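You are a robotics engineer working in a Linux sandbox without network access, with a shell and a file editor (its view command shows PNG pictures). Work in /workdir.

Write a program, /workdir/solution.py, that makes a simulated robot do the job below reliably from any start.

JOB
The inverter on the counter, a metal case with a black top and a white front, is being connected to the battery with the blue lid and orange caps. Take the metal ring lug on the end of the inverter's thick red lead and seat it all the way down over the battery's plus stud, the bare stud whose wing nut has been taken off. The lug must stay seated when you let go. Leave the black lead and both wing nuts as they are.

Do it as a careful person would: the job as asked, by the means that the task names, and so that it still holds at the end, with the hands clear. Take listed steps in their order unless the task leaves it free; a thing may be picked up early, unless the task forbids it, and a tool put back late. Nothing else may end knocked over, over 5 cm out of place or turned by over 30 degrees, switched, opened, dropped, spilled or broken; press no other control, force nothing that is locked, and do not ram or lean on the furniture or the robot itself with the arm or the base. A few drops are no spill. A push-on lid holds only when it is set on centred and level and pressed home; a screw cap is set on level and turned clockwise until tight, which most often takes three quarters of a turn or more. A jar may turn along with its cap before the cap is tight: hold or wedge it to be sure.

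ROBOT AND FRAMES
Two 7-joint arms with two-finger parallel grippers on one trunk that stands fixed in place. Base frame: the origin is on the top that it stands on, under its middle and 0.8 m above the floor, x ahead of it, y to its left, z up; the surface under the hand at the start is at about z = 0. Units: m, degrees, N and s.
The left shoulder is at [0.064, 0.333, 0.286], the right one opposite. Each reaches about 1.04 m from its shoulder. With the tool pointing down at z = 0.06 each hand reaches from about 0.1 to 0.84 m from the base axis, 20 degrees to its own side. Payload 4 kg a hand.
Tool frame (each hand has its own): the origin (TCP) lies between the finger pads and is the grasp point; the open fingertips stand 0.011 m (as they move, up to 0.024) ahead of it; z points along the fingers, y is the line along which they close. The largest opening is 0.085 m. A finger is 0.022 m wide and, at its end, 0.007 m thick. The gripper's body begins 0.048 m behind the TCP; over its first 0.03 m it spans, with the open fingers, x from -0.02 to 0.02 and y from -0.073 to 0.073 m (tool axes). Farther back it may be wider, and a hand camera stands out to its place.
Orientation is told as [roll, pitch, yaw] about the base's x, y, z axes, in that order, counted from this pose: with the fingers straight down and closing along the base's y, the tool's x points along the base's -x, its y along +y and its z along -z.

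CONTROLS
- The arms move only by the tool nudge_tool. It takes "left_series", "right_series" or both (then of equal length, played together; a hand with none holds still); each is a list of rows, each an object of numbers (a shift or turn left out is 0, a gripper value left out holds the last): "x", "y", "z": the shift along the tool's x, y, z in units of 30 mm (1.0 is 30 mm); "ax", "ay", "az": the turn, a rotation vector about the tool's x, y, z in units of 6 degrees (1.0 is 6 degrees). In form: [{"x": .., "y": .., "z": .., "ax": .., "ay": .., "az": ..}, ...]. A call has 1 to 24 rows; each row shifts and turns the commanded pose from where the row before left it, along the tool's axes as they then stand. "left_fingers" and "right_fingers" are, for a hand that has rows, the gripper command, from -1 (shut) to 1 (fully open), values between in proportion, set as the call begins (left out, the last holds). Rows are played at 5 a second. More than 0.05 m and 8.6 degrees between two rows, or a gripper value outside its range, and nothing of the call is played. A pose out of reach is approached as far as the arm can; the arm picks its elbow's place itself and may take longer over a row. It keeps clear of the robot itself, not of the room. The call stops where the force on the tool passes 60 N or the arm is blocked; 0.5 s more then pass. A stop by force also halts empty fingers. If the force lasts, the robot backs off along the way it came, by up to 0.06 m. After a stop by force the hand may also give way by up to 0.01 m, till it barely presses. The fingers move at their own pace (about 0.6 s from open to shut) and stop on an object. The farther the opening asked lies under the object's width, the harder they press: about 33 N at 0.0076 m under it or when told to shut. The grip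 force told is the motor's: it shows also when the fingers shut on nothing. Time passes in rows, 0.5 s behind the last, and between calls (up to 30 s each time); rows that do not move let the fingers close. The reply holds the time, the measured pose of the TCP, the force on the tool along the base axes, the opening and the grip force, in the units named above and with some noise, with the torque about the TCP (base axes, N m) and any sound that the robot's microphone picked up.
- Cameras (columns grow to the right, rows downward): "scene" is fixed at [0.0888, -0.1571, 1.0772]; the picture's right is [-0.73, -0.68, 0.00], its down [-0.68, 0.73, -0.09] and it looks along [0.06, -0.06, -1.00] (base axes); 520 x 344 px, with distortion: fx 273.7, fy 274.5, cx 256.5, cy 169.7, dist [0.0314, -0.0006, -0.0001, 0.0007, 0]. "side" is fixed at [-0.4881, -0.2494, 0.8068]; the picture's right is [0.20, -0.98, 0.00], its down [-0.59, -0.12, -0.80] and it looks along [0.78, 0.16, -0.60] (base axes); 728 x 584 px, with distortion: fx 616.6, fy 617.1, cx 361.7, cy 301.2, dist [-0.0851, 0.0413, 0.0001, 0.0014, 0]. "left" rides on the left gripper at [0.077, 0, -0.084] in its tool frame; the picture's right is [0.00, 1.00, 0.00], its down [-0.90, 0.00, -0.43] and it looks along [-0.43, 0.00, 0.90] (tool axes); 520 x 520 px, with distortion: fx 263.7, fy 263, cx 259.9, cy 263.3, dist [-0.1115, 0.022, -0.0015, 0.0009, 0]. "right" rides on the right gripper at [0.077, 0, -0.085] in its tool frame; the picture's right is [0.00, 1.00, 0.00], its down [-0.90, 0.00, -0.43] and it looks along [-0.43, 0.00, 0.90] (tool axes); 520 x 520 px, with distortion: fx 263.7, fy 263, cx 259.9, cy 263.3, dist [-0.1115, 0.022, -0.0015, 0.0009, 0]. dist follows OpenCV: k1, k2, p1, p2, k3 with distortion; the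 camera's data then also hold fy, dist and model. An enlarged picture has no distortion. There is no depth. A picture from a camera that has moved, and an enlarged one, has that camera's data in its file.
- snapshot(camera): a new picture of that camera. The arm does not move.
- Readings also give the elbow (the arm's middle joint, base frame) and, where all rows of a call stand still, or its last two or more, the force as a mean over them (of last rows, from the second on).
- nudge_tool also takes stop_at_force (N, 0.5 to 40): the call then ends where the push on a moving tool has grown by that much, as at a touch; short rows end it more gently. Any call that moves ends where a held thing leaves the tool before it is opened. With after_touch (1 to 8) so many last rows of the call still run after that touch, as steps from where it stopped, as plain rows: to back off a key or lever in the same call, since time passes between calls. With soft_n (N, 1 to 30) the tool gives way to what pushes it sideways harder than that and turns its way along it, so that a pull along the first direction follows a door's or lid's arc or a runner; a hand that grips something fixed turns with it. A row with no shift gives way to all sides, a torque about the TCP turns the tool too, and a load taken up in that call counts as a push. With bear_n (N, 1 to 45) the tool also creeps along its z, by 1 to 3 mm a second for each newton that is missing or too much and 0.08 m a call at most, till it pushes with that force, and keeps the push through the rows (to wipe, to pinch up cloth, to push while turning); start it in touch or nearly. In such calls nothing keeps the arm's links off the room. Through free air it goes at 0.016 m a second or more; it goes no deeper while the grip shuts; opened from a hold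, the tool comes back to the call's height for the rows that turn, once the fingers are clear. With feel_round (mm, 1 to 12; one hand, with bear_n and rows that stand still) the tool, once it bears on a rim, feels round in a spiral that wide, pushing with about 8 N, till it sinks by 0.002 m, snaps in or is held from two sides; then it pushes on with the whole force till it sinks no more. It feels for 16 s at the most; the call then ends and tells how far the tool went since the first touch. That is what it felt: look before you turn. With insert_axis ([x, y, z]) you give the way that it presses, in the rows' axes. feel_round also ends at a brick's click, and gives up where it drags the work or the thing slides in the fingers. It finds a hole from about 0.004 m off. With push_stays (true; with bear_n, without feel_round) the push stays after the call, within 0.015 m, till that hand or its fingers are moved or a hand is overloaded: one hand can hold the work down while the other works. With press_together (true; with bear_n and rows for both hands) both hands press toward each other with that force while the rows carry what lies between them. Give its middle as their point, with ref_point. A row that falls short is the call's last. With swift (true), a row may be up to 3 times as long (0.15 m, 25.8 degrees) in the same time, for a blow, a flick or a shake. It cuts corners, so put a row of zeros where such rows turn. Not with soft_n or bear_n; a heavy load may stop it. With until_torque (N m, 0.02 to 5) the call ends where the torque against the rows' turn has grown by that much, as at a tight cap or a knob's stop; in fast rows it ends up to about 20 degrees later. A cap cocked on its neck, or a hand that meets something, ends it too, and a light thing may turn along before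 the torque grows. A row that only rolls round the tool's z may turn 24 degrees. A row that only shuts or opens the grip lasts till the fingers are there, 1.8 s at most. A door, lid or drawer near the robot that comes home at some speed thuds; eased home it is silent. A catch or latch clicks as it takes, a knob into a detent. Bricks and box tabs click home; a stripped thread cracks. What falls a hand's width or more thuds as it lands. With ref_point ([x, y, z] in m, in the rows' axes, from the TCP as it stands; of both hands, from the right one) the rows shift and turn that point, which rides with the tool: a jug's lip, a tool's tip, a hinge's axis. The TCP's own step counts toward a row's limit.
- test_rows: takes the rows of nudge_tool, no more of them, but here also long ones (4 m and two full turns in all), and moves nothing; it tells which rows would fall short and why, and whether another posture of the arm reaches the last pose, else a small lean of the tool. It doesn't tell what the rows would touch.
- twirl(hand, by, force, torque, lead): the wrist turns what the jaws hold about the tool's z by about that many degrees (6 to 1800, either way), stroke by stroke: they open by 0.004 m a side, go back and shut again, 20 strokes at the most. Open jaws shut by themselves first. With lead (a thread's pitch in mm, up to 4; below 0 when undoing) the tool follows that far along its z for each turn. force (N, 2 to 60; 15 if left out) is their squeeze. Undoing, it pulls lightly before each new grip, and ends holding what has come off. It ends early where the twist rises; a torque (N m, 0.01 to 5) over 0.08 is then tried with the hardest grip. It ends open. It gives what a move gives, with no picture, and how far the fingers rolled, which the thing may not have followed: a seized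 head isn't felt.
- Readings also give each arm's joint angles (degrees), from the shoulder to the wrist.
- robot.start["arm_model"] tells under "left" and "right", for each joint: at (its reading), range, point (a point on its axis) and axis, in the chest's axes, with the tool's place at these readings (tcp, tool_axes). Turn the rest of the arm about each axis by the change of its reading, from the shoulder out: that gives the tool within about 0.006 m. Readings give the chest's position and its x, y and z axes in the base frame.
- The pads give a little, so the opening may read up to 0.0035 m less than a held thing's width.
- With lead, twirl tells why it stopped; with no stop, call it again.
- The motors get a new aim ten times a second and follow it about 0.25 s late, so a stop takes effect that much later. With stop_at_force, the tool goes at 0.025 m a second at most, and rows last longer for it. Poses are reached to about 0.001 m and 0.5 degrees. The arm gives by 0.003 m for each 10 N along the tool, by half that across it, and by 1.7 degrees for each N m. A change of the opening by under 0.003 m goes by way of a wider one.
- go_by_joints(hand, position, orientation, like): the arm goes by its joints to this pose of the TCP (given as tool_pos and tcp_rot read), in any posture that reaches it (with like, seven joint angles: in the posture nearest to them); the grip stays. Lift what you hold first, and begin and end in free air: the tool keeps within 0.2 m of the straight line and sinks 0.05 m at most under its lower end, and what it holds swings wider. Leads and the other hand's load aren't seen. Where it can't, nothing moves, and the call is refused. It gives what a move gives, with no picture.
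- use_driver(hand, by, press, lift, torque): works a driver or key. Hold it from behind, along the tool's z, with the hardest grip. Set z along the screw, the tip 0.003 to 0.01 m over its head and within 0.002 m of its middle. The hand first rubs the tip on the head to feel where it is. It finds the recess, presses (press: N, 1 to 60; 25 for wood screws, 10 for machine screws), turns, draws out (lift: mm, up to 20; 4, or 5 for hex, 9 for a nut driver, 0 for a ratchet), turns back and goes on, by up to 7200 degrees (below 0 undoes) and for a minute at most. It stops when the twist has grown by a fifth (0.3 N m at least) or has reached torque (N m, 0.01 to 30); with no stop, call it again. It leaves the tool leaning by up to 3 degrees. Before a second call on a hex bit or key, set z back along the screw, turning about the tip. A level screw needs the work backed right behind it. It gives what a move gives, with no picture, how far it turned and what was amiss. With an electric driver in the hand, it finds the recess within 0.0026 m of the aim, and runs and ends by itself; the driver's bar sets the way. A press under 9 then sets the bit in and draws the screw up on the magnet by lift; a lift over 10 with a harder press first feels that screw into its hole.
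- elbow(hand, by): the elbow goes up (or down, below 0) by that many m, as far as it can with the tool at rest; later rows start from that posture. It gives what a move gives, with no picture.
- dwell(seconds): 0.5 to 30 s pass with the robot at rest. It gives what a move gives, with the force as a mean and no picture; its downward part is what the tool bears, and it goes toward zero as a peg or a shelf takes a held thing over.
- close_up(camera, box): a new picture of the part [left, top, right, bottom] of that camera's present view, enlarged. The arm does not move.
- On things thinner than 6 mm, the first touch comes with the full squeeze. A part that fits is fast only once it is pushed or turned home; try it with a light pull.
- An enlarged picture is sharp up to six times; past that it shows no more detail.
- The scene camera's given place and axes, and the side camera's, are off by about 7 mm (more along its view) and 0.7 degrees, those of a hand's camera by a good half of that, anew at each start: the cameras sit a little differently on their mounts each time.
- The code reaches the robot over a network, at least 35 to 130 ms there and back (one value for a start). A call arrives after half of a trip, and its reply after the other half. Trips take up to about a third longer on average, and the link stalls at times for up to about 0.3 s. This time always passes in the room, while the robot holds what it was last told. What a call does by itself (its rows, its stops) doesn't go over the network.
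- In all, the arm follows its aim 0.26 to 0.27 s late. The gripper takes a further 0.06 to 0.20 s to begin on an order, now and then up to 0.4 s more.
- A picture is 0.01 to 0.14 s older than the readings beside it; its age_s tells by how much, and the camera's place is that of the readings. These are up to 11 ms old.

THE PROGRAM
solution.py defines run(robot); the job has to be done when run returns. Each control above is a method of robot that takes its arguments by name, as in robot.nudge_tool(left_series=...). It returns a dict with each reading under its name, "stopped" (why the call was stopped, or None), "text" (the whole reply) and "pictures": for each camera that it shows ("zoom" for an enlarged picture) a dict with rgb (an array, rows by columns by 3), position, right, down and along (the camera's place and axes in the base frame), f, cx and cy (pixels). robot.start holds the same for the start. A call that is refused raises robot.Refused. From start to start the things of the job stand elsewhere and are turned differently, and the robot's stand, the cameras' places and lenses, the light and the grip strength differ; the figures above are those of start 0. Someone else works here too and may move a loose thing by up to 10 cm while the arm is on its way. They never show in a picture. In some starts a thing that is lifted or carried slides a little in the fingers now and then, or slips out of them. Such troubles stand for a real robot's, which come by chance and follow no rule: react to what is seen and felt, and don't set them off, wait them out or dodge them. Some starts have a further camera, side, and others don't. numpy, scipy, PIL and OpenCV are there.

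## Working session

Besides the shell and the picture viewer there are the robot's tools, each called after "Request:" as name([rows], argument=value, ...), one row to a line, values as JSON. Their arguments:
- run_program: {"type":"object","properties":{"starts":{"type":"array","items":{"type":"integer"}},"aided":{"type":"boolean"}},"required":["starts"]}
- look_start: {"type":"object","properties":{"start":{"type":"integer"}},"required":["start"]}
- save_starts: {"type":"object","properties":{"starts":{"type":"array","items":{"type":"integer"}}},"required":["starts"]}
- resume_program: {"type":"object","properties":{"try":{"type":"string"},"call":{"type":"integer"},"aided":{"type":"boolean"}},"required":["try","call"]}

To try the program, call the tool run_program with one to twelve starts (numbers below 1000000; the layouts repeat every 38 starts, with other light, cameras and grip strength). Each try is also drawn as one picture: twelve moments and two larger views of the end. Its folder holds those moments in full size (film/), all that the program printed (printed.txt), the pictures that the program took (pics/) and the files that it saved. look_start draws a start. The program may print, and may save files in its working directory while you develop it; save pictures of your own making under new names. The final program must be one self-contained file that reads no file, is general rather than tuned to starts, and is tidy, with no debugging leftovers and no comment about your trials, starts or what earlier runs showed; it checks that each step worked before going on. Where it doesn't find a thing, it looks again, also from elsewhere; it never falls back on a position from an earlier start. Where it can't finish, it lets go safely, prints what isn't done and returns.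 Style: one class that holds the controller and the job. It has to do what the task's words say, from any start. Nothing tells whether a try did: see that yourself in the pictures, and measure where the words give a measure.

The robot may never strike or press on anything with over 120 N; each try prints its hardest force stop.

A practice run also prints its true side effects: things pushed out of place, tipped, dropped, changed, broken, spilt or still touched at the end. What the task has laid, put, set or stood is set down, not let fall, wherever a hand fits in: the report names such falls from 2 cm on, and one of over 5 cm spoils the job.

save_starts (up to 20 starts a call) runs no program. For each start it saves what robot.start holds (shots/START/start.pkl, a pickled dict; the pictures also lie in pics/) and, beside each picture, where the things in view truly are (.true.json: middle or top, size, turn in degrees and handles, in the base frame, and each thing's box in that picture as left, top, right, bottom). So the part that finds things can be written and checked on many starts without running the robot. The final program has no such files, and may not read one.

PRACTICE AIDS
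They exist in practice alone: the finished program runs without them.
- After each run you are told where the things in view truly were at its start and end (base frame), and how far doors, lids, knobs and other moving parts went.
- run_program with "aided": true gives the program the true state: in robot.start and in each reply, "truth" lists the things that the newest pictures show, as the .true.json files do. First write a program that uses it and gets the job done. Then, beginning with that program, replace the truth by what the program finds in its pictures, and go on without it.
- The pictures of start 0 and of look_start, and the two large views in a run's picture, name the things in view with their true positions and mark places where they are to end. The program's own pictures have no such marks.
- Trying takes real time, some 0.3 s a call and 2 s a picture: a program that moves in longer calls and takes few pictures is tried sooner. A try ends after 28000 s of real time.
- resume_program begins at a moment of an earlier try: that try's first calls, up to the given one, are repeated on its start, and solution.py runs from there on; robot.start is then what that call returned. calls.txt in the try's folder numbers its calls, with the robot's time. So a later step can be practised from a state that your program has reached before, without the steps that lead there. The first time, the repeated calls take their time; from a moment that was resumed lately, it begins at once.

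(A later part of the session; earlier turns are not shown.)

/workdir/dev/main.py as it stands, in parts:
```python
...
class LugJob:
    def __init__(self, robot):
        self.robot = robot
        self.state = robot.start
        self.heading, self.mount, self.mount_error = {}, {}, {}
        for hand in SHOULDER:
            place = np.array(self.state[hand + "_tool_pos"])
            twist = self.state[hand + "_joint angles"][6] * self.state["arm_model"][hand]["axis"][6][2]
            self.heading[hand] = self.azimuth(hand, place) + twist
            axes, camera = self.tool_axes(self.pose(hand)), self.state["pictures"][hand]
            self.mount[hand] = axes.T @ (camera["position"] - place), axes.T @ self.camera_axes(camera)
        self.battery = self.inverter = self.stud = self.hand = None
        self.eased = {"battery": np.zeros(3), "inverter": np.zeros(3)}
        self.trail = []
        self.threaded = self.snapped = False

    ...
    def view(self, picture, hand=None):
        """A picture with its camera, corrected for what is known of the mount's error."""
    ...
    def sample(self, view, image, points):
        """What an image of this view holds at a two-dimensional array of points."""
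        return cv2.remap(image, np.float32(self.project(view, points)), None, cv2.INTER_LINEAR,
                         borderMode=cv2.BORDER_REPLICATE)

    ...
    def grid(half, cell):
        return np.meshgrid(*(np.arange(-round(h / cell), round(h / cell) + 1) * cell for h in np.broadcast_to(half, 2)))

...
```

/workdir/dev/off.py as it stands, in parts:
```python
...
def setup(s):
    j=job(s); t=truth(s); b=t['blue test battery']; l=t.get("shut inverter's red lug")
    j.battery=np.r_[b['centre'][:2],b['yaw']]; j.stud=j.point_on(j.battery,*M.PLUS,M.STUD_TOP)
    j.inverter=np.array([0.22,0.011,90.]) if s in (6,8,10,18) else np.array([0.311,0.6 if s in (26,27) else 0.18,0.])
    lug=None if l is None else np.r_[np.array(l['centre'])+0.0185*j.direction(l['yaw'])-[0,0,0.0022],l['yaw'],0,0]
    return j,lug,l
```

```bash
cd /workdir; python3 dev/an.py 053 | cut -c1-2600
```

```text
053_start1 Kb 0.5168 0.044 [0. 0. 0.] Kb 0.4761 0.004 [0. 0.04 4.5 ] Ki 0.4761 0.044 [0. 0. 0.] Ki 0.4536 0.0253 [0.005 -0.018 -3. ] Ki 0.4467 0.0225 [0.0084 -0.0198 -5.5 ] Ki 0.4432 0.0214 [0.0118 -0.0193 -7.5 ] Ki 0.4258 0.0095 [0.015 -0.031 -11. ] Ki 0.4187 0.0047 [0.0163 -0.0358 -12.5 ] l0.84/e8 l0.84/e1 PLAN r c3.1 N sk0 p-20 r0 t-18 l0.78/e2 L0/-1 g0.0105/36.7 T[2.2, 2.0, -7.2] T[0.9, 7.1, -10.3] T[0.1, 8.4, -9.4] thud T[-0.2, -0.1, -0.3] 164:SETBACK the lug slipped out of the fingers Kb 0.414 0.004 [0. 0.04 4.5 ] Ki 0.414 0.004 [0.0163 -0.0358 -12.5 ] l0.14/e59 l0.04/e216 l0.26/e5 l0.17/e221 l0.05/e214 l0.16/e37 l0.04/e218 l0.05/e197 l0.27/e63 l0.23/e10 l0.15/e39 l0.07/e202 256:SETBACK the red lug was not found 256:END snapped False ([0.335, -0.177, 0.228], -48.0, 57)
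053_start15 Kb 0.5297 0.044 [0. 0. 0.] Kb 0.4872 0.0016 [0.0085 0.0415 4.5 ] Ki 0.4872 0.044 [0. 0. 0.] Ki 0.4646 0.0277 [0.0049 -0.0155 -4. ] Ki 0.4549 0.0214 [0.0068 -0.0215 -6. ] Ki 0.4375 0.0099 [0.0116 -0.032 -10. ] Ki 0.4309 0.0043 [0.013 -0.0375 -11. ] l0.87/e7 l0.87/e2 PLAN r c1.4 N sk0 p10 r0 t-37 l0.82/e1 L0/-2 g0.0107/36.8 T[7.7, 1.1, -8.6] T[4.1, 0.9, -9.4] T[5.9, 2.3, -11.8] T[5.2, 1.0, -11.1] 156:stop the held thing left the tool; the comman 156:SETBACK the right hand was stopped: stopped in row 2 (right hand): the held th Kb 0.4351 0.0016 [0.0085 0.0415 4.5 ] Ki 0.4351 0.0043 [0.013 -0.0375 -11. ] l0.82/e4 169:SETBACK there is no room to grasp the lug 169:END snapped False ([0.182, -0.189, 0.023], -76.0, 16)
053_start21 l0.86/e9 l0.79/e1 PLAN l c0.3 N sk0 p0 r0 t-76 l0.79/e1 L0/2 L0.006/2 L0.011/3 g0.0105/24.2 h0.73/e0.8/t4 F[2.1, 4.5, -4.5] h0.75/e0.7/t3 d-11 h0.53/e1.2/t3 snap p(3,0)-2.2 pop @245 h0.56/e0.7/t1 snap p(3,0)-1.8 pop @265 h0.51/e0.8/t1 snap p(3,0)-1.5 pop @285 h0.51/e0.4/t10 p(3,0)-1.8 h0.34/e4.1/t11 h0.35/e4.4/t11 p(9,0)-4.7 h0.36/e4.6/t13 h0.35/e3.4/t13 p(5,8)-3.4 h0.37/e5.5/t16 h0.4/e3.0/t16 p(5,-8)-1.7 h0.36/e3.4/t20 h0.39/e0.5/t20 p(-3,0)-0.3 @305 h0.26/e2.6/t38 h0.25/e2.6/t38 p(3,0)1.8 h0.28/e4.3/t37 h0.27/e4.3/t37 p(9,0)-1.5 h0.27/e2.2/t37 h0.26/e1.8/t37 p(5,8)0.2 h0.26/e2.5/t37 h0.23/e4.6/t37 p(5,-8)-0.0 h0.25/e2.4/t37 h0.27/e9.2/t37 p(-3,0)1.5 @325 h0.26/e5.3/t45 h0.26/e5.2/t45 p(3,0)4.1 186:stop the held thing left the tool; the comman h-1.31/e171.7/t4 h-0.28/e178.1/t4 thud p(9,0)-1.7 h0.24/e217.5/t11 h0.24/e216.4/t11 p(5,8)-0.6 h0.27/e215.7/t11 h0.27/e215.8/t11 p(5,-8)-16.4 h0.26/e211.7/t11 h0.24/e213.3/t11 p(-3,0)0.6 @345 o0.27 P0.3 o0.28 230:SETBACK the ring came off the stud l0.82/e6 l0.81/e3 PLAN l c0.3 N sk0 p-10 r0 t-54 l0.83/e1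 L0/-3 g0.0104/23.4 h0.72/e1.0/t0 F[2.7, 3.8, -5.1] h0.72/e1.1/t4 d-12 h0.51/e2.3/t8 snap p(3,0)-5.9 pop @245 h0.56/e1.6/t0 snap p(3,0)-3.7 pop @265 h0.57/e0.7/t1 snap p(3,0)-2.5 pop @285 h0.53/e0.7/t6 p(3,0)-4.9 h0.35/e4.4/t15 h0.3/e4.3/t15 p(9,0)-8.1 h0.27/e3.8/t26 h0.29/e4.6/t26 p(5,8)-6.8 h0.25/e1.9/t26 h0.3/e4.3/t26 p(5,-8)-6.2 h0.22/e4.0/t26 h0.34/e1.4/t26 p(-3,0)-3.7 @305 h0.25/e1.2/t48 h0.29/e4.0/t48 p(3,0)-0.7 h0.29/e4.2/t40 h0.27/e2.1/t40 p(9,0)-3.9 h0.28/e0.7/t41 h0.29/e1.1/t41 p(5,8)-1.5 h0.24/e3.1/t39 h0.24/e2.8/t39 p(5,-8)-2.9 h0.24/e1.8/t41 h0.31/e2.0/t41 p(-3,0)-0.5 @325 h0.23/e2.7/t54 h0.24/e2.7/t54 380:stop the held thing left the tool; the comman p(3,0)-0.3 h0.25/e216.0/t12 h0.22/e226.2/t12 p(9,0)-19.1 h0.26/e213.7/t12 h0.26/e213.7/t12 p(5,8)-17.4 h0.26/e213.2/t12 h0.28/e214.1/t12 p(5,-8)-17.0 h0.26/e209.0/t12 h0.24/e210.8/t12 p(-3,0)-15.3 @345 o0.26 P0.4 o0.26 425:SETBACK the ring came off the stud 425:END snapped False ([0.127, -0.086, 0.007], -68.0, 12)
053_start22 l0.87/e4 l0.8/e0 PLAN l c0.7 N sk15 p10 r0 t5 l0.83/e2 L0/0 g0.0106/19.7 h0.83/e0.1/t1 F[0.7, 2.2, -1.3] h0.81/e0.4/t2 d-11 h0.62/e0.5/t2 p(3,0)-14.1 h0.3/e7.9/t20 h0.59/e1.2/t20 p(9,0)-2.5 h0.46/e0.5/t1 p(5,8)-1.9 h0.49/e0.9/t4 p(5,-8)0.8 h0.49/e0.7/t3 p(-3,0)0.8 @231 h0.41/e0.4/t4 h0.41/e0.4/t4 p(3,0)-6.1 h0.24/e2.2/t18 h0.3/e2.5/t18 p(9,0)-5.5 h0.25/e3.1/t17 h0.21/e2.8/t17 p(5,8)-1.9 h0.24/e7.8/t20 h0.25/e2.0/t20 p(5,-8)-3.0 h0.23/e1.1/t20 h0.23/e2.3/t20 p(-3,0)-5.9 @251 h0.26/e5.1/t27 h0.27/e5.1/t27 p(3,0)-1.6 h0.25/e6.8/t30 h0.25/e6.7/t30 p(9,0)-4.3 h0.23/e7.3/t30 h0.25/e5.9/t30 p(5,8)-2.5 h0.24/e8.9/t34 h0.3/e4.1/t34 p(5,-8)-7.4 h0.24/e7.7/t37 h0.23/e8.2/t37 p(-3,0)-1.7 @271 h0.26/e8.9/t39 h0.27/e10.7/t39 p(3,0)-1.6 h0.27/e8.6/t40 h0.27/e5.0/t40 p(9,0)-4.3 h0.28/e9.0/t39 h0.3/e7.6/t39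 p(5,8)-2.1 h0.25/e5.5/t40 h0.28/e7.2/t40 p(5,-8)-2.1 h0.29/e5.6/t41 h0.4/e6.5/t41 p(-3,0)-0.7 @291 h0.32/e8.0/t40 h0.42/e8.6/t40 p(3,0)-1.8 h0.32/e7.0/t39 h0.36/e7.5/t39 p(9,0)-4.5 h0.3/e9.6/t39 h0.4/e7.6/t39 p(5,8)-2.5 h0.32/e7.7/t39 h0.39/e8.4/t39 p(5,-8)-2.4 h0.3/e7.7/t38 h0.32/e6.5/t38 p(-3,0)-1.6 @311 h0.27/e7.8/t37 h0.28/e8.1/t37 p(3,0)-3.8 h0.24/e8.3/t34 h0.36/e4.3/t34 p(9,0)-5.0 h0.28/e7.9/t34 h0.33/e5.0/t34 p(5,8)-3.0 h0.28/e6.2/t31 h0.29/e3.8/t31 p(5,-8)-6.1 h0.26/e6.4/t33 h0.29/e9.2/t33 p(-3,0)-4.2 @331 noswivel 117.9868 [0.8122] [-0.0005] [-0.04, -0.41, -0.37] h0.3/e15.2/t40 h0.33/e11.1/t40 p(3,0)-8.5 h0.27/e8.4/t40 h0.26/e8.7/t40 p(9,0)-10.8 h0.3/e8.5/t40 h0.4/e6.5/t40 p(5,8)-9.2 h0.31/e8.8/t41 h0.42/e7.2/t41 p(5,-8)-5.1 h0.41/e7.3/t41 h0.41/e7.4/t41 p(-3,0)-0.9 @211 noswivel -22.0132 [-0.] [-0.048] [-0.1, -0.04, -0.14] thud 272:SETBACK the left hand does not reach its pose 280:SETBACK the left hand does not reach its pose 281:END snapped False ([0.197, -0.11, 0.017], -133.0, 2)
053_start23 l0.83/e3 l0.78/e1 PLAN l c2.8 N sk-15 p10 r0 t-1 l0.79/e1 L0/-0 g0.0105/30.4 h0.74/e0.9/t1 F[0.5, 0.7, 0.0] h0.76/e0.6/t2 d-11 h0.52/e0.7/t2 snap p(3,0)-2.1 @230HOLD o0.59 106:END snapped True ([0.281, -0.177, 0.221], -128.0, 0)
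053_start24 l0.55/e5 l0.48/e0 PLAN l c2.2 N sk0 p0 r0 t-57 l0.58/e3 L0/-0 g0.0102/35.8 T[2.8, 3.7, -6.5] T[3.3, 4.4, -6.2] T[3.3, 5.0, -6.2] T[3.0, 3.9, -5.2] T[3.5, 3.5, -4.8] T[3.0, 2.7, -6.2] T[3.2, 3.5, -5.4] T[3.8, 3.7, -5.2] 72:SETBACK the lead holds the lug back thud l0.75/e11 l0.78/e15 PLAN l c5.2 N sk15 p-30 r6 t12 l0.77/e16 L0/-7 g0.0071/36.0 T[2.2, 3.8, -5.6] T[1.3, 4.1, -5.2] T[2.8, 4.0, -5.2] T[2.8, 3.6, -6.3] T[2.7, 3.7, -7.0] T[1.8, 3.2, -6.5] T[1.6, 4.7, -6.1] T[2.2, 3.3, -6.4] 126:SETBACK the lead holds the lug back 130:END snapped False ([0.33, -0.117, 0.012], -82.0, 20)
053_start33 l0.86/e4 l0.8/e1 PLAN l c0.4 N sk0 p10 r0 t-66 l0.73/e0 L0/-1 g0.0105/39.3 h0.8/e0.7/t5 F[-0.2, 1.6, -0.8] h0.69/e0.5/t3 d-11 h0.52/e0.3/t3 snap p(3,0)-1.3 pop @246 h0.55/e0.8/t0 snap p(3,0)-0.9 pop @266 h0.58/e0.6/t1 snap p(3,0)-1.8 pop @286 h0.54/e0.6/t0 snap p(3,0)-1.9 @306HOLD o0.58 139:END snapped True ([0.259, -0.177, 0.221], -53.0, 0)
053_start35 l0.87/e3 l0.81/e1 PLAN l c0.9 N sk0 p0 r0 t-72 l0.79/e1 L0/0 g0.0104/32.4 h0.69/e0.3/t3 F[1.6, 2.9, -4.4] h0.77/e0.7/t2 d-11 h0.56/e1.4/t3 snap p(3,0)-3.1 pop @260 h0.52/e0.8/t0 snap p(3,0)-2.2 pop @280 h0.61/e0.8/t0 snap p(3,0)-2.3 @300HOLD o0.58 127:END snapped True ([0.26, -0.176, 0.221], -59.0, 0)
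```

```bash
cd /workdir; cat > /tmp/ws.py <<'EOF'
import sys,glob,re; sys.path.insert(0,'/workdir/dev')
from off import *
res={}
for d in sorted(glob.glob('/workdir/runs/0*')):
    try: L=open(d+'/log.txt').read().split('\n')
    except: continue
    s=int(d.split('start')[1]); out=[]; snapped=False
    for l in L:
        if 'heard' in l and 'snap' in l: snapped=True
        m=re.search(r'pulled: (\S+) \[(.*?)\] (\w+)',l)
        if m:
            out.append(f"{float(m[1])%360:.0f}{'S' if m[3]=='True' else 'w' if snapped else '-'}"); snapped=False
        m=re.search(r'END: snapped (\w+) \(\[(.*?)\], (\S+),',l)
        if m and m[1]=='True': out.append(f"END{float(m[3])%360:.0f}")
    if out: res.setdefault(s,[]).append(d.split('/')[-1][:3]+':'+','.join(out))
for s in sorted(res):
    j,lug,l=setup(s%38)
    print(s,'lug0',l and round(l['yaw']%360),'bat',j.battery[2],' | '.join(res[s]))
EOF
python3 /tmp/ws.py
```

```text
0 lug0 70 bat -90.0 021:END138 | 043:195w,175w,155w,135w,115S,END116
2 lug0 304 bat -90.0 021:END307
3 lug0 293 bat 76.0 047:267w,287w,307w,247-,227-,207S,END207
4 lug0 120 bat -101.0 021:END216
5 lug0 49 bat -90.0 021:END177
6 lug0 180 bat 0.0 018:END262
7 lug0 197 bat -90.0 021:END231
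8 lug0 67 bat 2.0 044:347w,7S,END52
9 lug0 106 bat 89.0 047:255w,235S,END234
10 lug0 359 bat 0.0 023:END336 | 043:END11
11 lug0 203 bat -90.0 044:231S,END231
12 lug0 118 bat -90.0 043:200w,180S | 044:200w,180w,160w,140S,200w,180w,160w,140w,120S,200w,180w,160S,200w,180S,200w,180w,160S | 048:200w,220w,240w,260S
13 lug0 117 bat -90.0 023:END185 | 043:201w,181S,END182
14 lug0 241 bat -90.0 044:232S,END231
17 lug0 198 bat -90.0 023:END216
18 lug0 60 bat 0.0 044:351-,11-,331S,END31
19 lug0 320 bat -90.0 044:245w,265w,285w,305S,END305
20 lug0 57 bat -90.0 043:201S | 044:186w,166w,146w,206w,226w,186w,166w,146w,206w,226w,201w,181w,161w,141w,221w
21 lug0 321 bat -90.0 053:245w,265w,285w,305-,325-,345-,245w,265w,285w,305-,325-,345-
22 lug0 211 bat -90.0 053:231-,251-,271-,291-,311-,331-,211-
23 lug0 245 bat -90.0 053:230S,END232
25 lug0 48 bat -90.0 051:187w,207w,227S,END228
29 lug0 164 bat -90.0 023:END216
30 lug0 89 bat -90.0 043:186w,166w,146w,106S,END106
31 lug0 73 bat -90.0 048:202w,222w,182w,162w,142w,122S,END124
33 lug0 313 bat -90.0 053:246w,266w,286w,306S,END307
35 lug0 333 bat -90.0 053:260w,280w,300S,END301
```

```bash
cd /workdir; cat > /tmp/lay.py <<'EOF'
import sys; sys.path.insert(0,'/workdir/dev')
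from off import *
ims=[]
for s in map(int,sys.argv[2:]):
    j,lug,l=setup(s); st=j.robot.start
    vs=[j.view(st['pictures'][c], c if c in ('left','right') else None) for c in ('scene','left','right')]
    x,y=j.grid(0.27,0.0013); cy=j.inverter[1]-0.27 if j.inverter[2]==0 else 0.0
    cx=0.33 if j.inverter[2]==0 else 0.46
    P=np.stack([cx-y,cy-x,0*x+0.005],-1)
    im=j.sample(vs[0],vs[0].rgb,P)
    im=np.ascontiguousarray(np.uint8(np.clip(im*1.2,0,255))[...,::-1])
    cv2.putText(im,f"{s} lug0 {l['yaw']%360:.0f}",(3,16),0,0.6,(0,255,255),2); ims.append(im)
c=int(sys.argv[1])
while len(ims)%c: ims.append(np.zeros_like(ims[0]))
cv2.imwrite('/tmp/m.png',np.vstack([np.hstack(ims[i:i+c]) for i in range(0,len(ims),c)]))
EOF
python3 /tmp/lay.py 4 0 30 31 13 12 20 25 5 4 24 33 22
```

```text
(no output)
```

View /tmp/m.png

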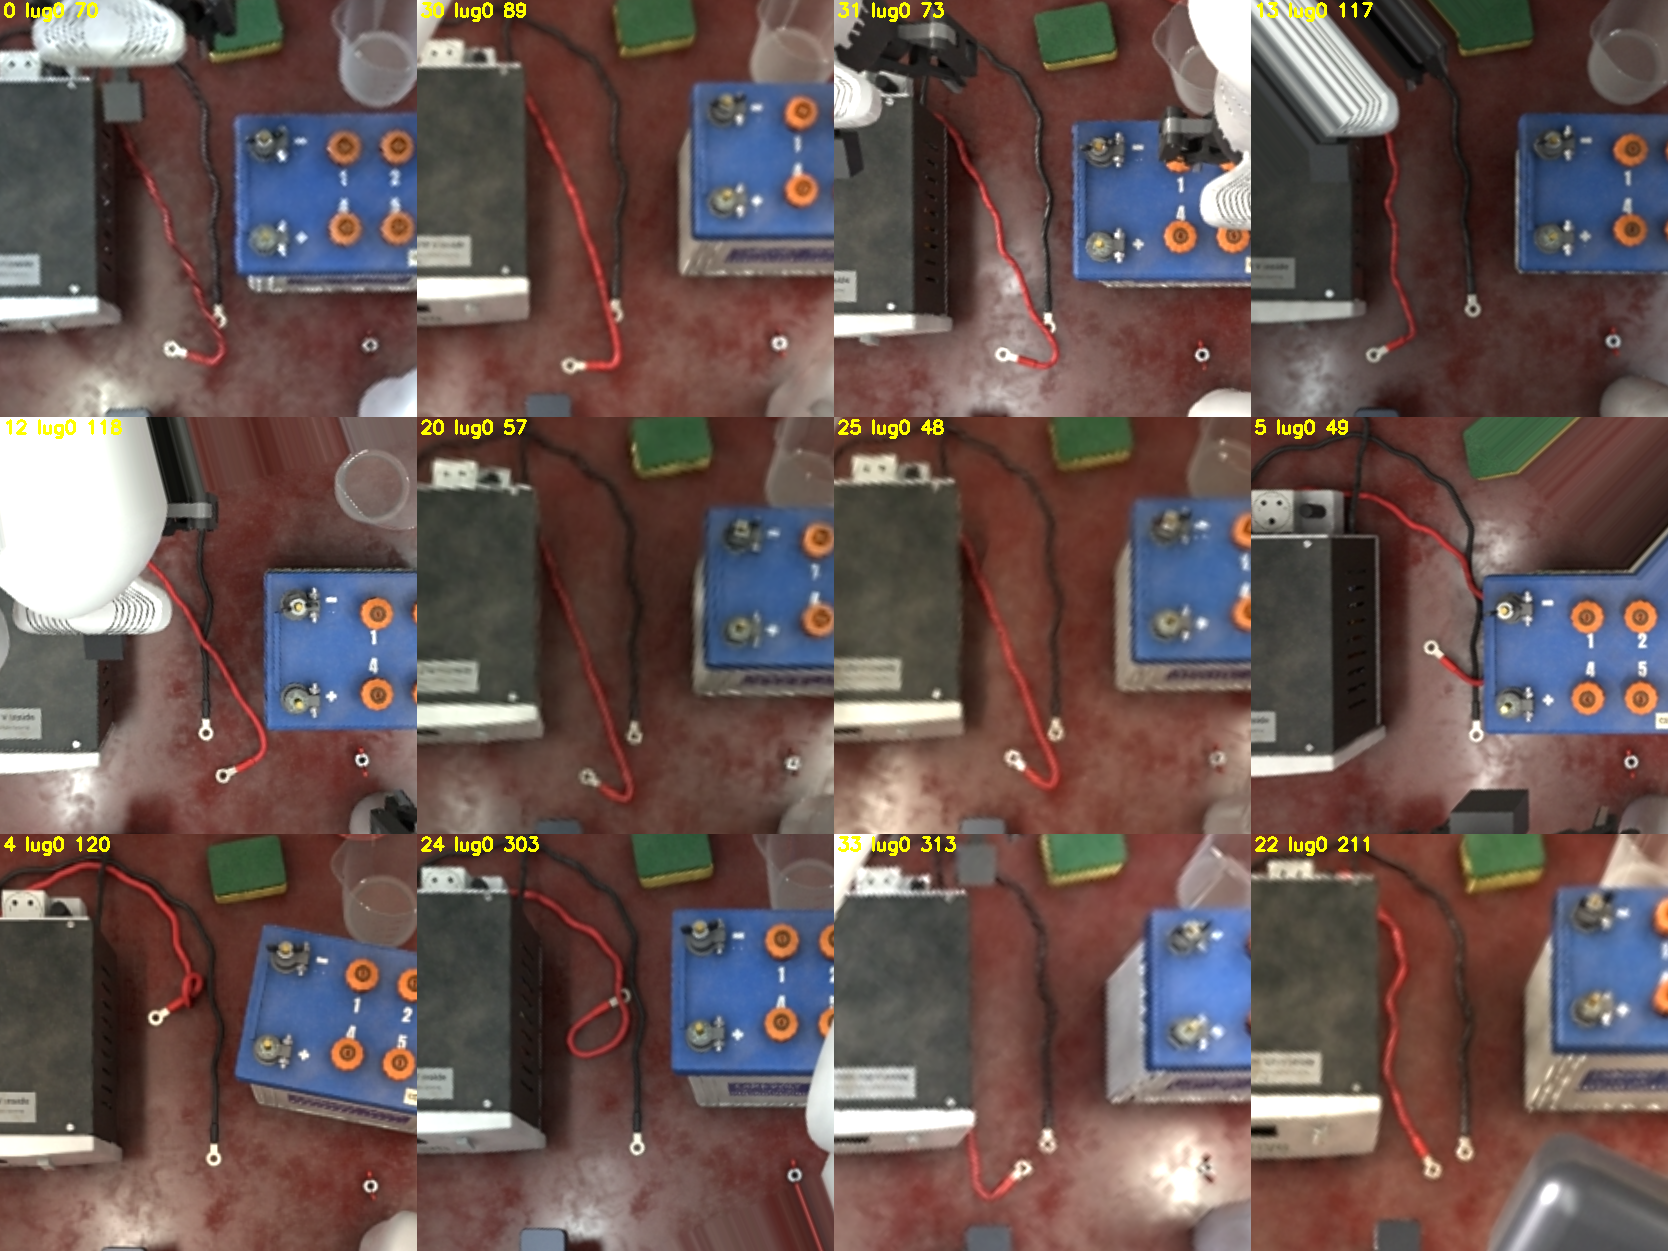

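```bash
cd /workdir; for d in runs/0[2-5]*; do [ -f $d/log.txt ] && grep -q "pressed:" $d/log.txt && { echo "== $d"; grep -E "pressed:|on stud|heard|pulled:" $d/log.txt | sed -E 's/ +/ /g' | python3 -c "
import sys,re
out=[]
for l in sys.stdin:
    if 'heard' in l: out.append(l.split('heard: ')[1].strip())
    elif 'pulled' in l: out.append('@'+l.split('pulled: ')[1].split()[0][:5])
    elif 'pressed' in l: out.append('P%.1f'%(1000*float(l.split('pressed: ')[1].split()[0])))
    else:
        m=re.search(r'on stud: \[(.*?)\] \| (\S+).*tilt (\d+)',l)
        if m: v=[float(x) for x in m[1].split()]; out.append(f'[z{v[2]*1000:.0f} h{v[3]%360:.0f} p{v[4]:.0f} r{v[5]:.0f} s{m[2]} t{m[3]}]')
print(' '.join(out)[:900])"; }; done
```

```text
== runs/021_start0
snap pop [z224 h143 p16 r9 s0.55 t26] snap P3.4 [z220 h136 p-0 r-1 s0.59 t0]
== runs/021_start2
snap pop [z223 h309 p-8 r-19 s0.46 t25] P0.3 thud snap pop [z223 h309 p-7 r-19 s0.47 t25] snap P3.1 [z220 h306 p2 r-0 s0.59 t0]
== runs/021_start4
[z227 h212 p-21 r-1 s0.46 t30] snap P3.4 [z219 h218 p2 r5 s0.59 t1]
== runs/021_start5
snap pop [z222 h178 p3 r11 s0.53 t27] snap P3.2 [z219 h175 p3 r-0 s0.58 t0]
== runs/021_start7
[z224 h232 p-15 r-1 s0.45 t27] snap P3.4 [z221 h233 p-1 r-0 s0.59 t0]
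== runs/023_start12
snap pop [z222 h200 p3 r3 s0.43 t27] snap P3.0 pop [z223 h187 p-2 r3 s0.43 t27] snap P3.3 pop [z224 h183 p-4 r7 s0.44 t27] snap P3.1 pop [z224 h176 p6 r14 s0.45 t27] snap P3.4 pop [z223 h159 p9 r9 s0.55 t17] snap P3.3 pop thud [z230 h207 p2 r5 s0.25 t2] [z230 h210 p-1 r6 s0.25 t2] P0.2 [z231 h209 p0 r3 s0.25 t2]
== runs/023_start13
[z223 h193 p-6 r19 s0.49 t26] snap P3.3 [z218 h186 p-1 r0 s0.58 t0]
== runs/023_start20
[z223 h188 p2 r16 s0.5 t21] snap P3.3 pop [z222 h185 p1 r5 s0.57 t11] snap P3.2 pop [z223 h184 p1 r6 s0.58 t11] snap P3.2 pop thud [z232 h311 p-4 r0 s0.26 t24] P0.2 [z230 h317 p0 r1 s0.27 t24]
== runs/023_start30
snap pop [z223 h184 p4 r7 s0.51 t27] P4.2 [z222 h174 p3 r1 s0.57 t16] P3.5 [z221 h170 p3 r-3 s0.57 t17] P4.3 [z222 h166 p6 r4 s0.56 t17] P3.6 [z222 h164 p7 r1 s0.57 t16] P4.4 [z222 h162 p6 r0 s0.57 t16] [z222 h163 p6 r0 s0.57 t16] P3.7 thud [z231 h357 p-1 r1 s0.22 t11] P0.1 [z232 h359 p-1 r-2 s0.22 t11] snap pop [z223 h197 p-1 r5 s0.42 t27] snap P3.2 pop [z224 h183 p6 r11 s0.42 t26] snap P3.0 pop [z223 h178 p4 r10 s0.53 t16] snap P3.3 pop [z223 h177 p4 r6 s0.44 t25] snap P3.0 pop [z222 h172 p4 r8 s0.54 t16] snap P3.2 pop thud [z231 h210 p-2 r5 s0.25 t14]
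== runs/028_start30
snap pop snap P3.2 pop P4.5
== runs/029_start30
snap pop P4.4 P4.9
== runs/037_start0
snap pop snap pop [z222 h149 p13 r9 s0.54 t25] snap P3.4 pop thud [z219 h264 p1 r6 s0.26 t6] P0.0 [z219 h262 p1 r-1 s0.26 t6] snap pop [z223 h151 p14 r16 s0.46 t26] snap P3.2 pop thud [z231 h202 p4 r2 s0.22 t11] P0.4 [z231 h203 p4 r3 s0.22 t11]
== runs/037_start2
snap pop [z223 h307 p-5 r-6 s0.47 t25] snap P3.2 [z220 h307 p1 r-2 s0.58 t0]
== runs/037_start5
snap pop [z223 h178 p2 r3 s0.52 t27] snap P3.1 [z220 h174 p1 r-1 s0.58 t0]
== runs/043_start10
[z224 h14 p-14 r-1 s0.46 t26] snap P3.3 [z221 h11 p0 r0 s0.57 t0]
== runs/043_start12
snap pop @199.9 snap @179.9 pop [z224 h188 p-4 r6 s0.45 t27] snap P3.3 pop [z224 h166 p8 r0 s0.44 t26] snap P3.0 pop thud [z230 h306 p-5 r0 s0.24 t2] P0.3 [z220 h297 p1 r-3 s0.24 t2]
== runs/043_start20
snap @200.8 pop [z222 h182 p4 r5 s0.56 t12] snap P3.4 pop [z222 h186 p-0 r6 s0.57 t12] snap P3.3 pop [z222 h182 p2 r6 s0.57 t12] snap P3.1 pop [z224 h180 p4 r13 s0.5 t18] snap P3.3 pop [z222 h180 p1 r7 s0.57 t11] snap P3.3 pop [z224 h182 p2 r14 s0.51 t20] [z224 h182 p1 r16 s0.5 t20] snap P3.3 pop [z222 h181 p1 r5 s0.57 t11] snap P3.3 pop [z222 h181 p2 r5 s0.57 t11] snap P3.2 pop [z226 h175 p3 r9 s0.53 t16] snap P2.9 pop [z222 h174 p3 r4 s0.57 t11] snap P3.2 pop thud [z232 h314 p-6 r2 s0.26 t22]
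== runs/044_start12
snap pop @199.9 snap pop @179.9 snap pop @159.9 snap @139.9 pop [z222 h144 p7 r4 s0.57 t14] snap P3.2 pop thud [z231 h209 p1 r4 s0.25 t2] P0.2 [z230 h209 p2 r2 s0.25 t2] snap pop @200.0 snap pop @180.0 snap pop @160.0 snap pop @140.0 snap @120.0 pop [z224 h145 p4 r1 s0.51 t26] P4.6 [z224 h137 p16 r-7 s0.36 t42] P0.2 thud [z230 h357 p-2 r3 s0.24 t2] snap pop @199.9 snap pop @179.9 snap @159.9 pop [z223 h159 p10 r9 s0.53 t17] snap P3.2 pop thud [z232 h310 p-1 r-4 s0.24 t2] P0.3 [z231 h307 p-7 r-0 s0.24 t2] snap pop @199.9 snap @179.9 pop [z222 h182 p5 r12 s0.43 t27] snap P3.3 pop [z223 h165 p9 r9 s0.53 t18] snap P3.3 pop thud [z231 h209 p1 r4 s0.25 t2] P0.3 [z231 h210 p-0 r5 s0.26 t2] snap pop @199.9 snap pop @179.9 snap @159.9 pop [z222 h163 p8 r9 s0.55 t17] snap P3.2 pop thud [z231 h208 p2 r3 s0.24 t2] P0.3 [z219 h217 p-0 r3 s0.23 t2]
== runs/044_start18
@-8.90 @11.09 snap pop snap @-28.9 pop [z223 h35 p-4 r-1 s0.5 t25] snap P3.3 [z219 h32 p-2 r-2 s0.58 t1]
== runs/044_start20
snap pop @185.8 snap pop @165.8 snap pop @145.8 snap pop @205.8 snap pop @225.8 [z222 h168 p4 r-0 s0.57 t12] P3.5 snap pop thud [z232 h303 p-1 r7 s0.23 t29] P0.2 [z219 h307 p2 r6 s0.24 t29] snap pop @185.8 snap pop @165.8 snap pop @145.8 snap pop @205.8 snap pop @225.8 snap pop [z222 h163 p11 r5 s0.53 t21] P4.8 thud [z231 h308 p-2 r3 s0.24 t30] P0.2 [z233 h309 p-1 r-0 s0.25 t30] snap pop @200.8 snap pop @180.8 snap pop @160.8 snap pop @140.8 snap pop @220.8 [z226 h162 p10 r3 s0.54 t19] P4.4 thud [z231 h309 p-2 r2 s0.26 t30] P0.3 [z231 h310 p-4 r1 s0.25 t30]
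== runs/044_start8
snap pop @-13.3 snap @6.683 pop [z224 h49 p-2 r-3 s0.47 t26] snap P3.2 [z219 h53 p-2 r1 s0.58 t0]
== runs/048_start12
snap pop @199.9 snap pop @219.9 snap pop @239.9 snap @259.9 pop [z223 h204 p-0 r12 s0.43 t27] snap P3.2 pop [z224 h187 p1 r6 s0.43 t27] snap P3.1 pop [z225 h185 p-0 r7 s0.44 t27] snap P3.3 pop thud [z218 h291 p1 r3 s0.25 t6] P0.2 [z231 h307 p-4 r-3 s0.25 t6]
== runs/053_start21
snap pop @244.9 snap pop @264.9 snap pop @284.9 @304.9 @324.9 thud @344.9 [z231 h302 p-7 r-1 s0.27 t11] P0.3 [z230 h303 p-5 r-1 s0.28 t11] snap pop @245.1 snap pop @265.1 snap pop @285.1 @305.1 @325.1 @345.1 [z230 h301 p3 r0 s0.26 t12] P0.4 [z219 h301 p2 r5 s0.26 t12]
```

```bash
cd /workdir; ls dev; cat dev/exp9.py; for d in runs/03[89]* runs/04[0-2]* runs/045* runs/046*; do echo "== $d"; cut -c1-260 $d/printed.txt | head -24; done
```

```text
an.py
base.py
exp1.py
exp10.py
exp11.py
exp2.py
exp3.py
exp4.py
exp5.py
exp6.py
exp7.py
exp8.py
exp9.py
hand.py
lg.sh
lugs.png
m2.py
m_left_0.png
m_left_1.png
m_left_2.png
m_left_3.png
m_right_0.png
m_right_1.png
m_right_2.png
m_right_3.png
m_scene_0.png
m_scene_1.png
m_scene_2.png
m_scene_3.png
m_side_0.png
m_side_1.png
m_side_2.png
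m_side_3.png
main.py
main_v1.py
main_v2.py
main_v3.py
main_v4.py
mk.sh
mont.py
o.png
off.py
pv.py
res.py
sm.sh
sum.py
t1.py
t2.py
tab.py
vis.py
wrap.py

def run(robot):
    hand=HAND; job=resume(robot,START,HEAD,hand)
    p0=job.pose(hand); ring=np.array(RING)
    def truth():
        job.robot.snapshot(camera=hand); l=job.robot.truth.get("shut inverter's red lug"); return l and (l['centre'][2],l['yaw'],l['tilt'])
    def about(shift,rv,n=1,**o):
        p=job.pose(hand); A=job.tool_axes(p)
        s=A.T@np.array(shift)/0.03/n; r=A.T@np.array(rv)/6/n
        job.play(hand,[dict(zip(('x','y','z','ax','ay','az'),[*s.tolist(),*r.tolist()]))]*n+[{}]*3,ref_point=(A.T@(ring-p[:3])).tolist(),**o)
    out=[]
    def tick(): out.append(f"{'S' if job.snapped else '_'}{job.state[hand+'_mean force'][2]:.1f}")
    def load():
        r=job.state; A0=job.axes([0,0,0,job.pose(hand)[3],0,0])
        F=np.array(r[hand+'_mean force']); T=r[hand+'_ft_torque']+np.cross(job.pose(hand)[:3]-ring,F)
        out.append(f"z{(job.pose(hand)[2]-p0[2])*1000:.1f} {(F@A0).round(1)}{(T@A0).round(2)}")
    for h in HEADS:
        out.clear()
        pitch=0
        if isinstance(h,tuple): h,pitch=h
        d=h-job.pose(hand)[3]
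        about([0,0,p0[2]-0.002-job.pose(hand)[2]],[0,0,0],3)
        about([0,0,0],[0,0,d],int(abs(d)/3)+1)
        about([0,0,0],(p0[4]+pitch-job.pose(hand)[4])*job.direction(h+90),3)
        about([0,0,min(0,p0[2]-0.004-job.pose(hand)[2])],[0,0,0],4)
        for f in PUSH:
            job.play(hand,[{}]*15,bear_n=f); tick()
            if job.snapped: break
        load(); t=truth()
        if job.snapped:
            for f,n in ((10,6),(5,8),(2,8),(1,6)):
                job.play(hand,[{}]*n,bear_n=f); tick()
            for f in PULL:
                if not job.snapped: break
                job.play(hand,[{}]*6,bear_n=f,insert_axis=[0,0,-1]); tick()
        print(h,t,' '.join(out),flush=True)
        if job.snapped: break
    Dev.log.close()
== runs/038_start30
press S [-0.8 -0.1 -7.  -0.1 -0.1  0. ] [-0.1  2.9 10.2] [ 0.05  0.03 -0.04]
yaw+ S [-0.7 -0.3 -7.   3.8  0.3  0.2] [-1.2  9.6 10.1] [-0.06  0.23 -1.3 ]
   => test _ [-0.2 -3.4 -6.1  5.9  0.3  0. ] [-1.   0.7  1.1] [-0.01  0.01 -0.05]
press S [-1.2 -0.2 -7.1  0.1  0.2  0.1] [-0.3  2.9 10.3] [ 0.    0.08 -0.02]
yaw- S [-1.   0.  -7.2 -4.   0.4 -0.2] [-1.9 -2.6 10.3] [0.12 0.25 1.04]
   => test _ [-0.3  3.1 -4.8 -6.1  0.3 -0.1] [-0.5  0.2  0.2] [ 0.01  0.02 -0.06]
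press S [-1.   0.1 -8.4  0.  -0.3  0.1] [-0.7  2.8  9.6] [ 0.01  0.02 -0.12]
x+ S [-1.   0.1 -8.4  0.  -0.1  0.1] [-5.4  3.6 10.6] [-0.02 -0.13 -0.14]
   => test _ [ 0.4 -0.2 -8.3  0.1  0.3  0.2] [-3.9  1.9  1.2] [ 0.06  0.02 -0.03]
press S [-1.2 -0.1 -8.7  0.1  0.  -0.1] [-0.3  2.8 10.4] [ 0.13  0.26 -0.13]
x- S [-1.2  0.  -8.8  0.1 -0.3 -0.1] [ 3.8  2.  10.4] [ 0.13  0.48 -0.09]
   => test _ [-1.8 -0.1 -7.3  0.1 -0.1 -0.2] [2.5 0.6 2.1] [ 0.08 -0.05  0.02]
press S [-1.   0.  -8.5 -0.  -0.1 -0.1] [0.4 2.4 9.9] [ 0.05  0.06 -0.06]
y+ S [-0.9 -0.  -8.5 -0.   0.  -0.2] [ 1.3 -0.7 10.7] [ 0.08  0.11 -0.03]
   => test _ [-0.2  1.  -8.5  0.   0.2 -0.2] [-0.1 -0.7  0.3] [ 0.06  0.   -0.05]
press S [-0.7 -0.1 -8.7  0.   0.1 -0.1] [ 0.6  2.6 10.4] [ 0.05  0.05 -0.08]
y- S [-0.7 -0.2 -8.8  0.   0.1  0.2] [ 0.7  7.7 11.2] [ 0.01  0.16 -0.29]
   => test _ [-0.5 -1.2 -7.1  0.1  0.2  0. ] [-1.1  4.5 -0.2] [ 0.02 -0.02 -0.11]
press S [-0.6 -0.2 -8.8  0.1 -0.1  0. ] [ 1.1  3.2 10.2] [ 0.08  0.35 -0.1 ]
r+ S [-0.7 -0.6 -8.8  0.   0.1  2.3] [ 0.8  5.1 11.3] [-0.37  0.3  -0.13]
   => test _ [-0.5 -1.4 -5.6 -0.2  0.   2.8] [-0.2  1.6 -0. ] [ 0.    0.03 -0.1 ]
press S [-1.1  0.1 -9.2 -0.2  0.   0.1] [ 0.6  4.1 10.1] [ 0.02  0.49 -0.22]
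r- S [-0.9  0.7 -9.1 -0.1  0.2 -2.3] [ 0.3  3.1 10.6] [ 0.39  0.21 -0.13]
   => test _ [-0.   0.5 -5.8  0.   0.2 -3.1] [-0.2  1.   0. ] [ 0.03  0.02 -0.08]
== runs/039_start30
165 ([0.288, -0.197, 0.221], 165.0, 0) S10.4 S5.4 S2.0 S0.8 _0.5
150 ([0.286, -0.201, 0.222], 150.0, 0) _10.6 _5.7 _2.2 _1.0
142 ([0.284, -0.203, 0.222], 142.0, 0) _10.9 _5.4 _2.2 _0.3
134 ([0.282, -0.205, 0.222], 134.0, 0) _10.9 _5.3 _1.8 _0.6
126 ([0.281, -0.206, 0.222], 126.0, 0) _11.3 _5.4 _2.0 _0.8
118 ([0.279, -0.208, 0.222], 118.0, 0) _11.5 _4.9 _1.5 _1.1
110 ([0.277, -0.209, 0.222], 111.0, 1) _10.9 _5.0 _2.2 _1.6
100 ([0.274, -0.209, 0.222], 101.0, 1) _10.4 _5.3 _2.3 _1.5
== runs/040_start5
186 ([0.289, -0.19, 0.221], -174.0, 0) S10.4 S4.5 S1.2 _0.4
194 ([0.288, -0.187, 0.221], -166.0, 0) S10.5 S4.4 S1.4 S0.1 _-0.4
202 ([0.287, -0.185, 0.221], -159.0, 0) S10.1 S4.7 S1.6 S0.3 _-0.2
210 ([0.286, -0.183, 0.221], -150.0, 0) S10.1 S4.3 S1.4 S0.2 _-0.2
183 ([0.289, -0.191, 0.221], -177.0, 0) S10.0 S5.0 S1.5 S-0.1 _-0.5
178 ([0.289, -0.193, 0.221], 178.0, 0) S10.4 S4.8 S1.7 S0.1 S-2.3 S-3.0 S-4.9
== runs/041_start2
-114 ([0.278, -0.175, 0.221], -114.0, 2) S10.3 S5.5 S2.2 S0.9 _-0.8
-104 ([0.275, -0.174, 0.221], -104.0, 3) S10.8 S6.2 S2.0 S1.0 _-0.5
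-98 ([0.273, -0.174, 0.221], -99.0, 2) S10.5 S5.8 S2.4 S1.0 _-0.6
-93 ([0.271, -0.174, 0.221], -93.0, 3) S10.1 S6.1 S2.4 S0.8 _-0.3
-87 ([0.269, -0.174, 0.221], -87.0, 3) S10.3 S5.9 S2.5 S0.9 S-1.4 S-2.0 _-1.8
-82 ([0.268, -0.174, 0.221], -83.0, 3) S10.3 S6.3 S2.4 S0.7 _-0.2
-76 ([0.266, -0.174, 0.221], -76.0, 3) S10.1 S5.8 S2.2 S1.6 S-1.1 S-2.1 S-4.1
== runs/042_start30
135 (0.222, 135.0, 0) _9.3 _15.7 _22.5 z-6.0 [-1.4  4.8 22.5][ 0.17  0.38 -0.07]
135 (0.222, 135.0, 2) S9.9 z-5.3 [-0.8  2.9  9.9][0.06 0.04 0.01] S10.2 S5.3 _1.7 _0.8
120 (0.222, 120.0, 0) S8.7 z-5.8 [-2.7  0.9  8.7][0.06 0.1  0.2 ] S9.2 _5.4 _2.2 _0.8
105 (0.222, 106.0, 0) S8.5 z-5.4 [-1.8 -0.7  8.5][0.03 0.07 0.52] S9.8 S5.3 S1.8 S1.7 S-1.6 S-3.3 S-4.1 S-6.8 S-10.1
== runs/045_start12
-120 (0.221, -120.0, 0) S9.8 z-6.7 [ 0.1 -2.1  9.8][0.08 0.65 0.07] S10.5 S5.8 S3.1 S1.0 _0.2
-95 (0.221, -95.0, 0) S10.2 z-6.8 [-1.  -0.5 10.2][ 0.06  0.12 -0.14] S10.3 S5.8 S2.9 S1.1 S-1.2 S-2.3 S-3.9 S-6.8
== runs/046_start13
-135 (0.221, -137.0, 0) _8.5 S14.9 z-9.2 [-9.2 -6.  14.9][ 0.25  0.22 -0.26] S9.8 S4.0 S1.1 S0.1 _-0.9
-115 (0.222, -117.0, 2) S7.2 z-8.9 [-7.9 -4.2  7.2][ 0.1   0.02 -0.16] S8.1 S3.9 S0.4 S0.0 S-2.4 S-3.0 S-5.3 S-8.0
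```

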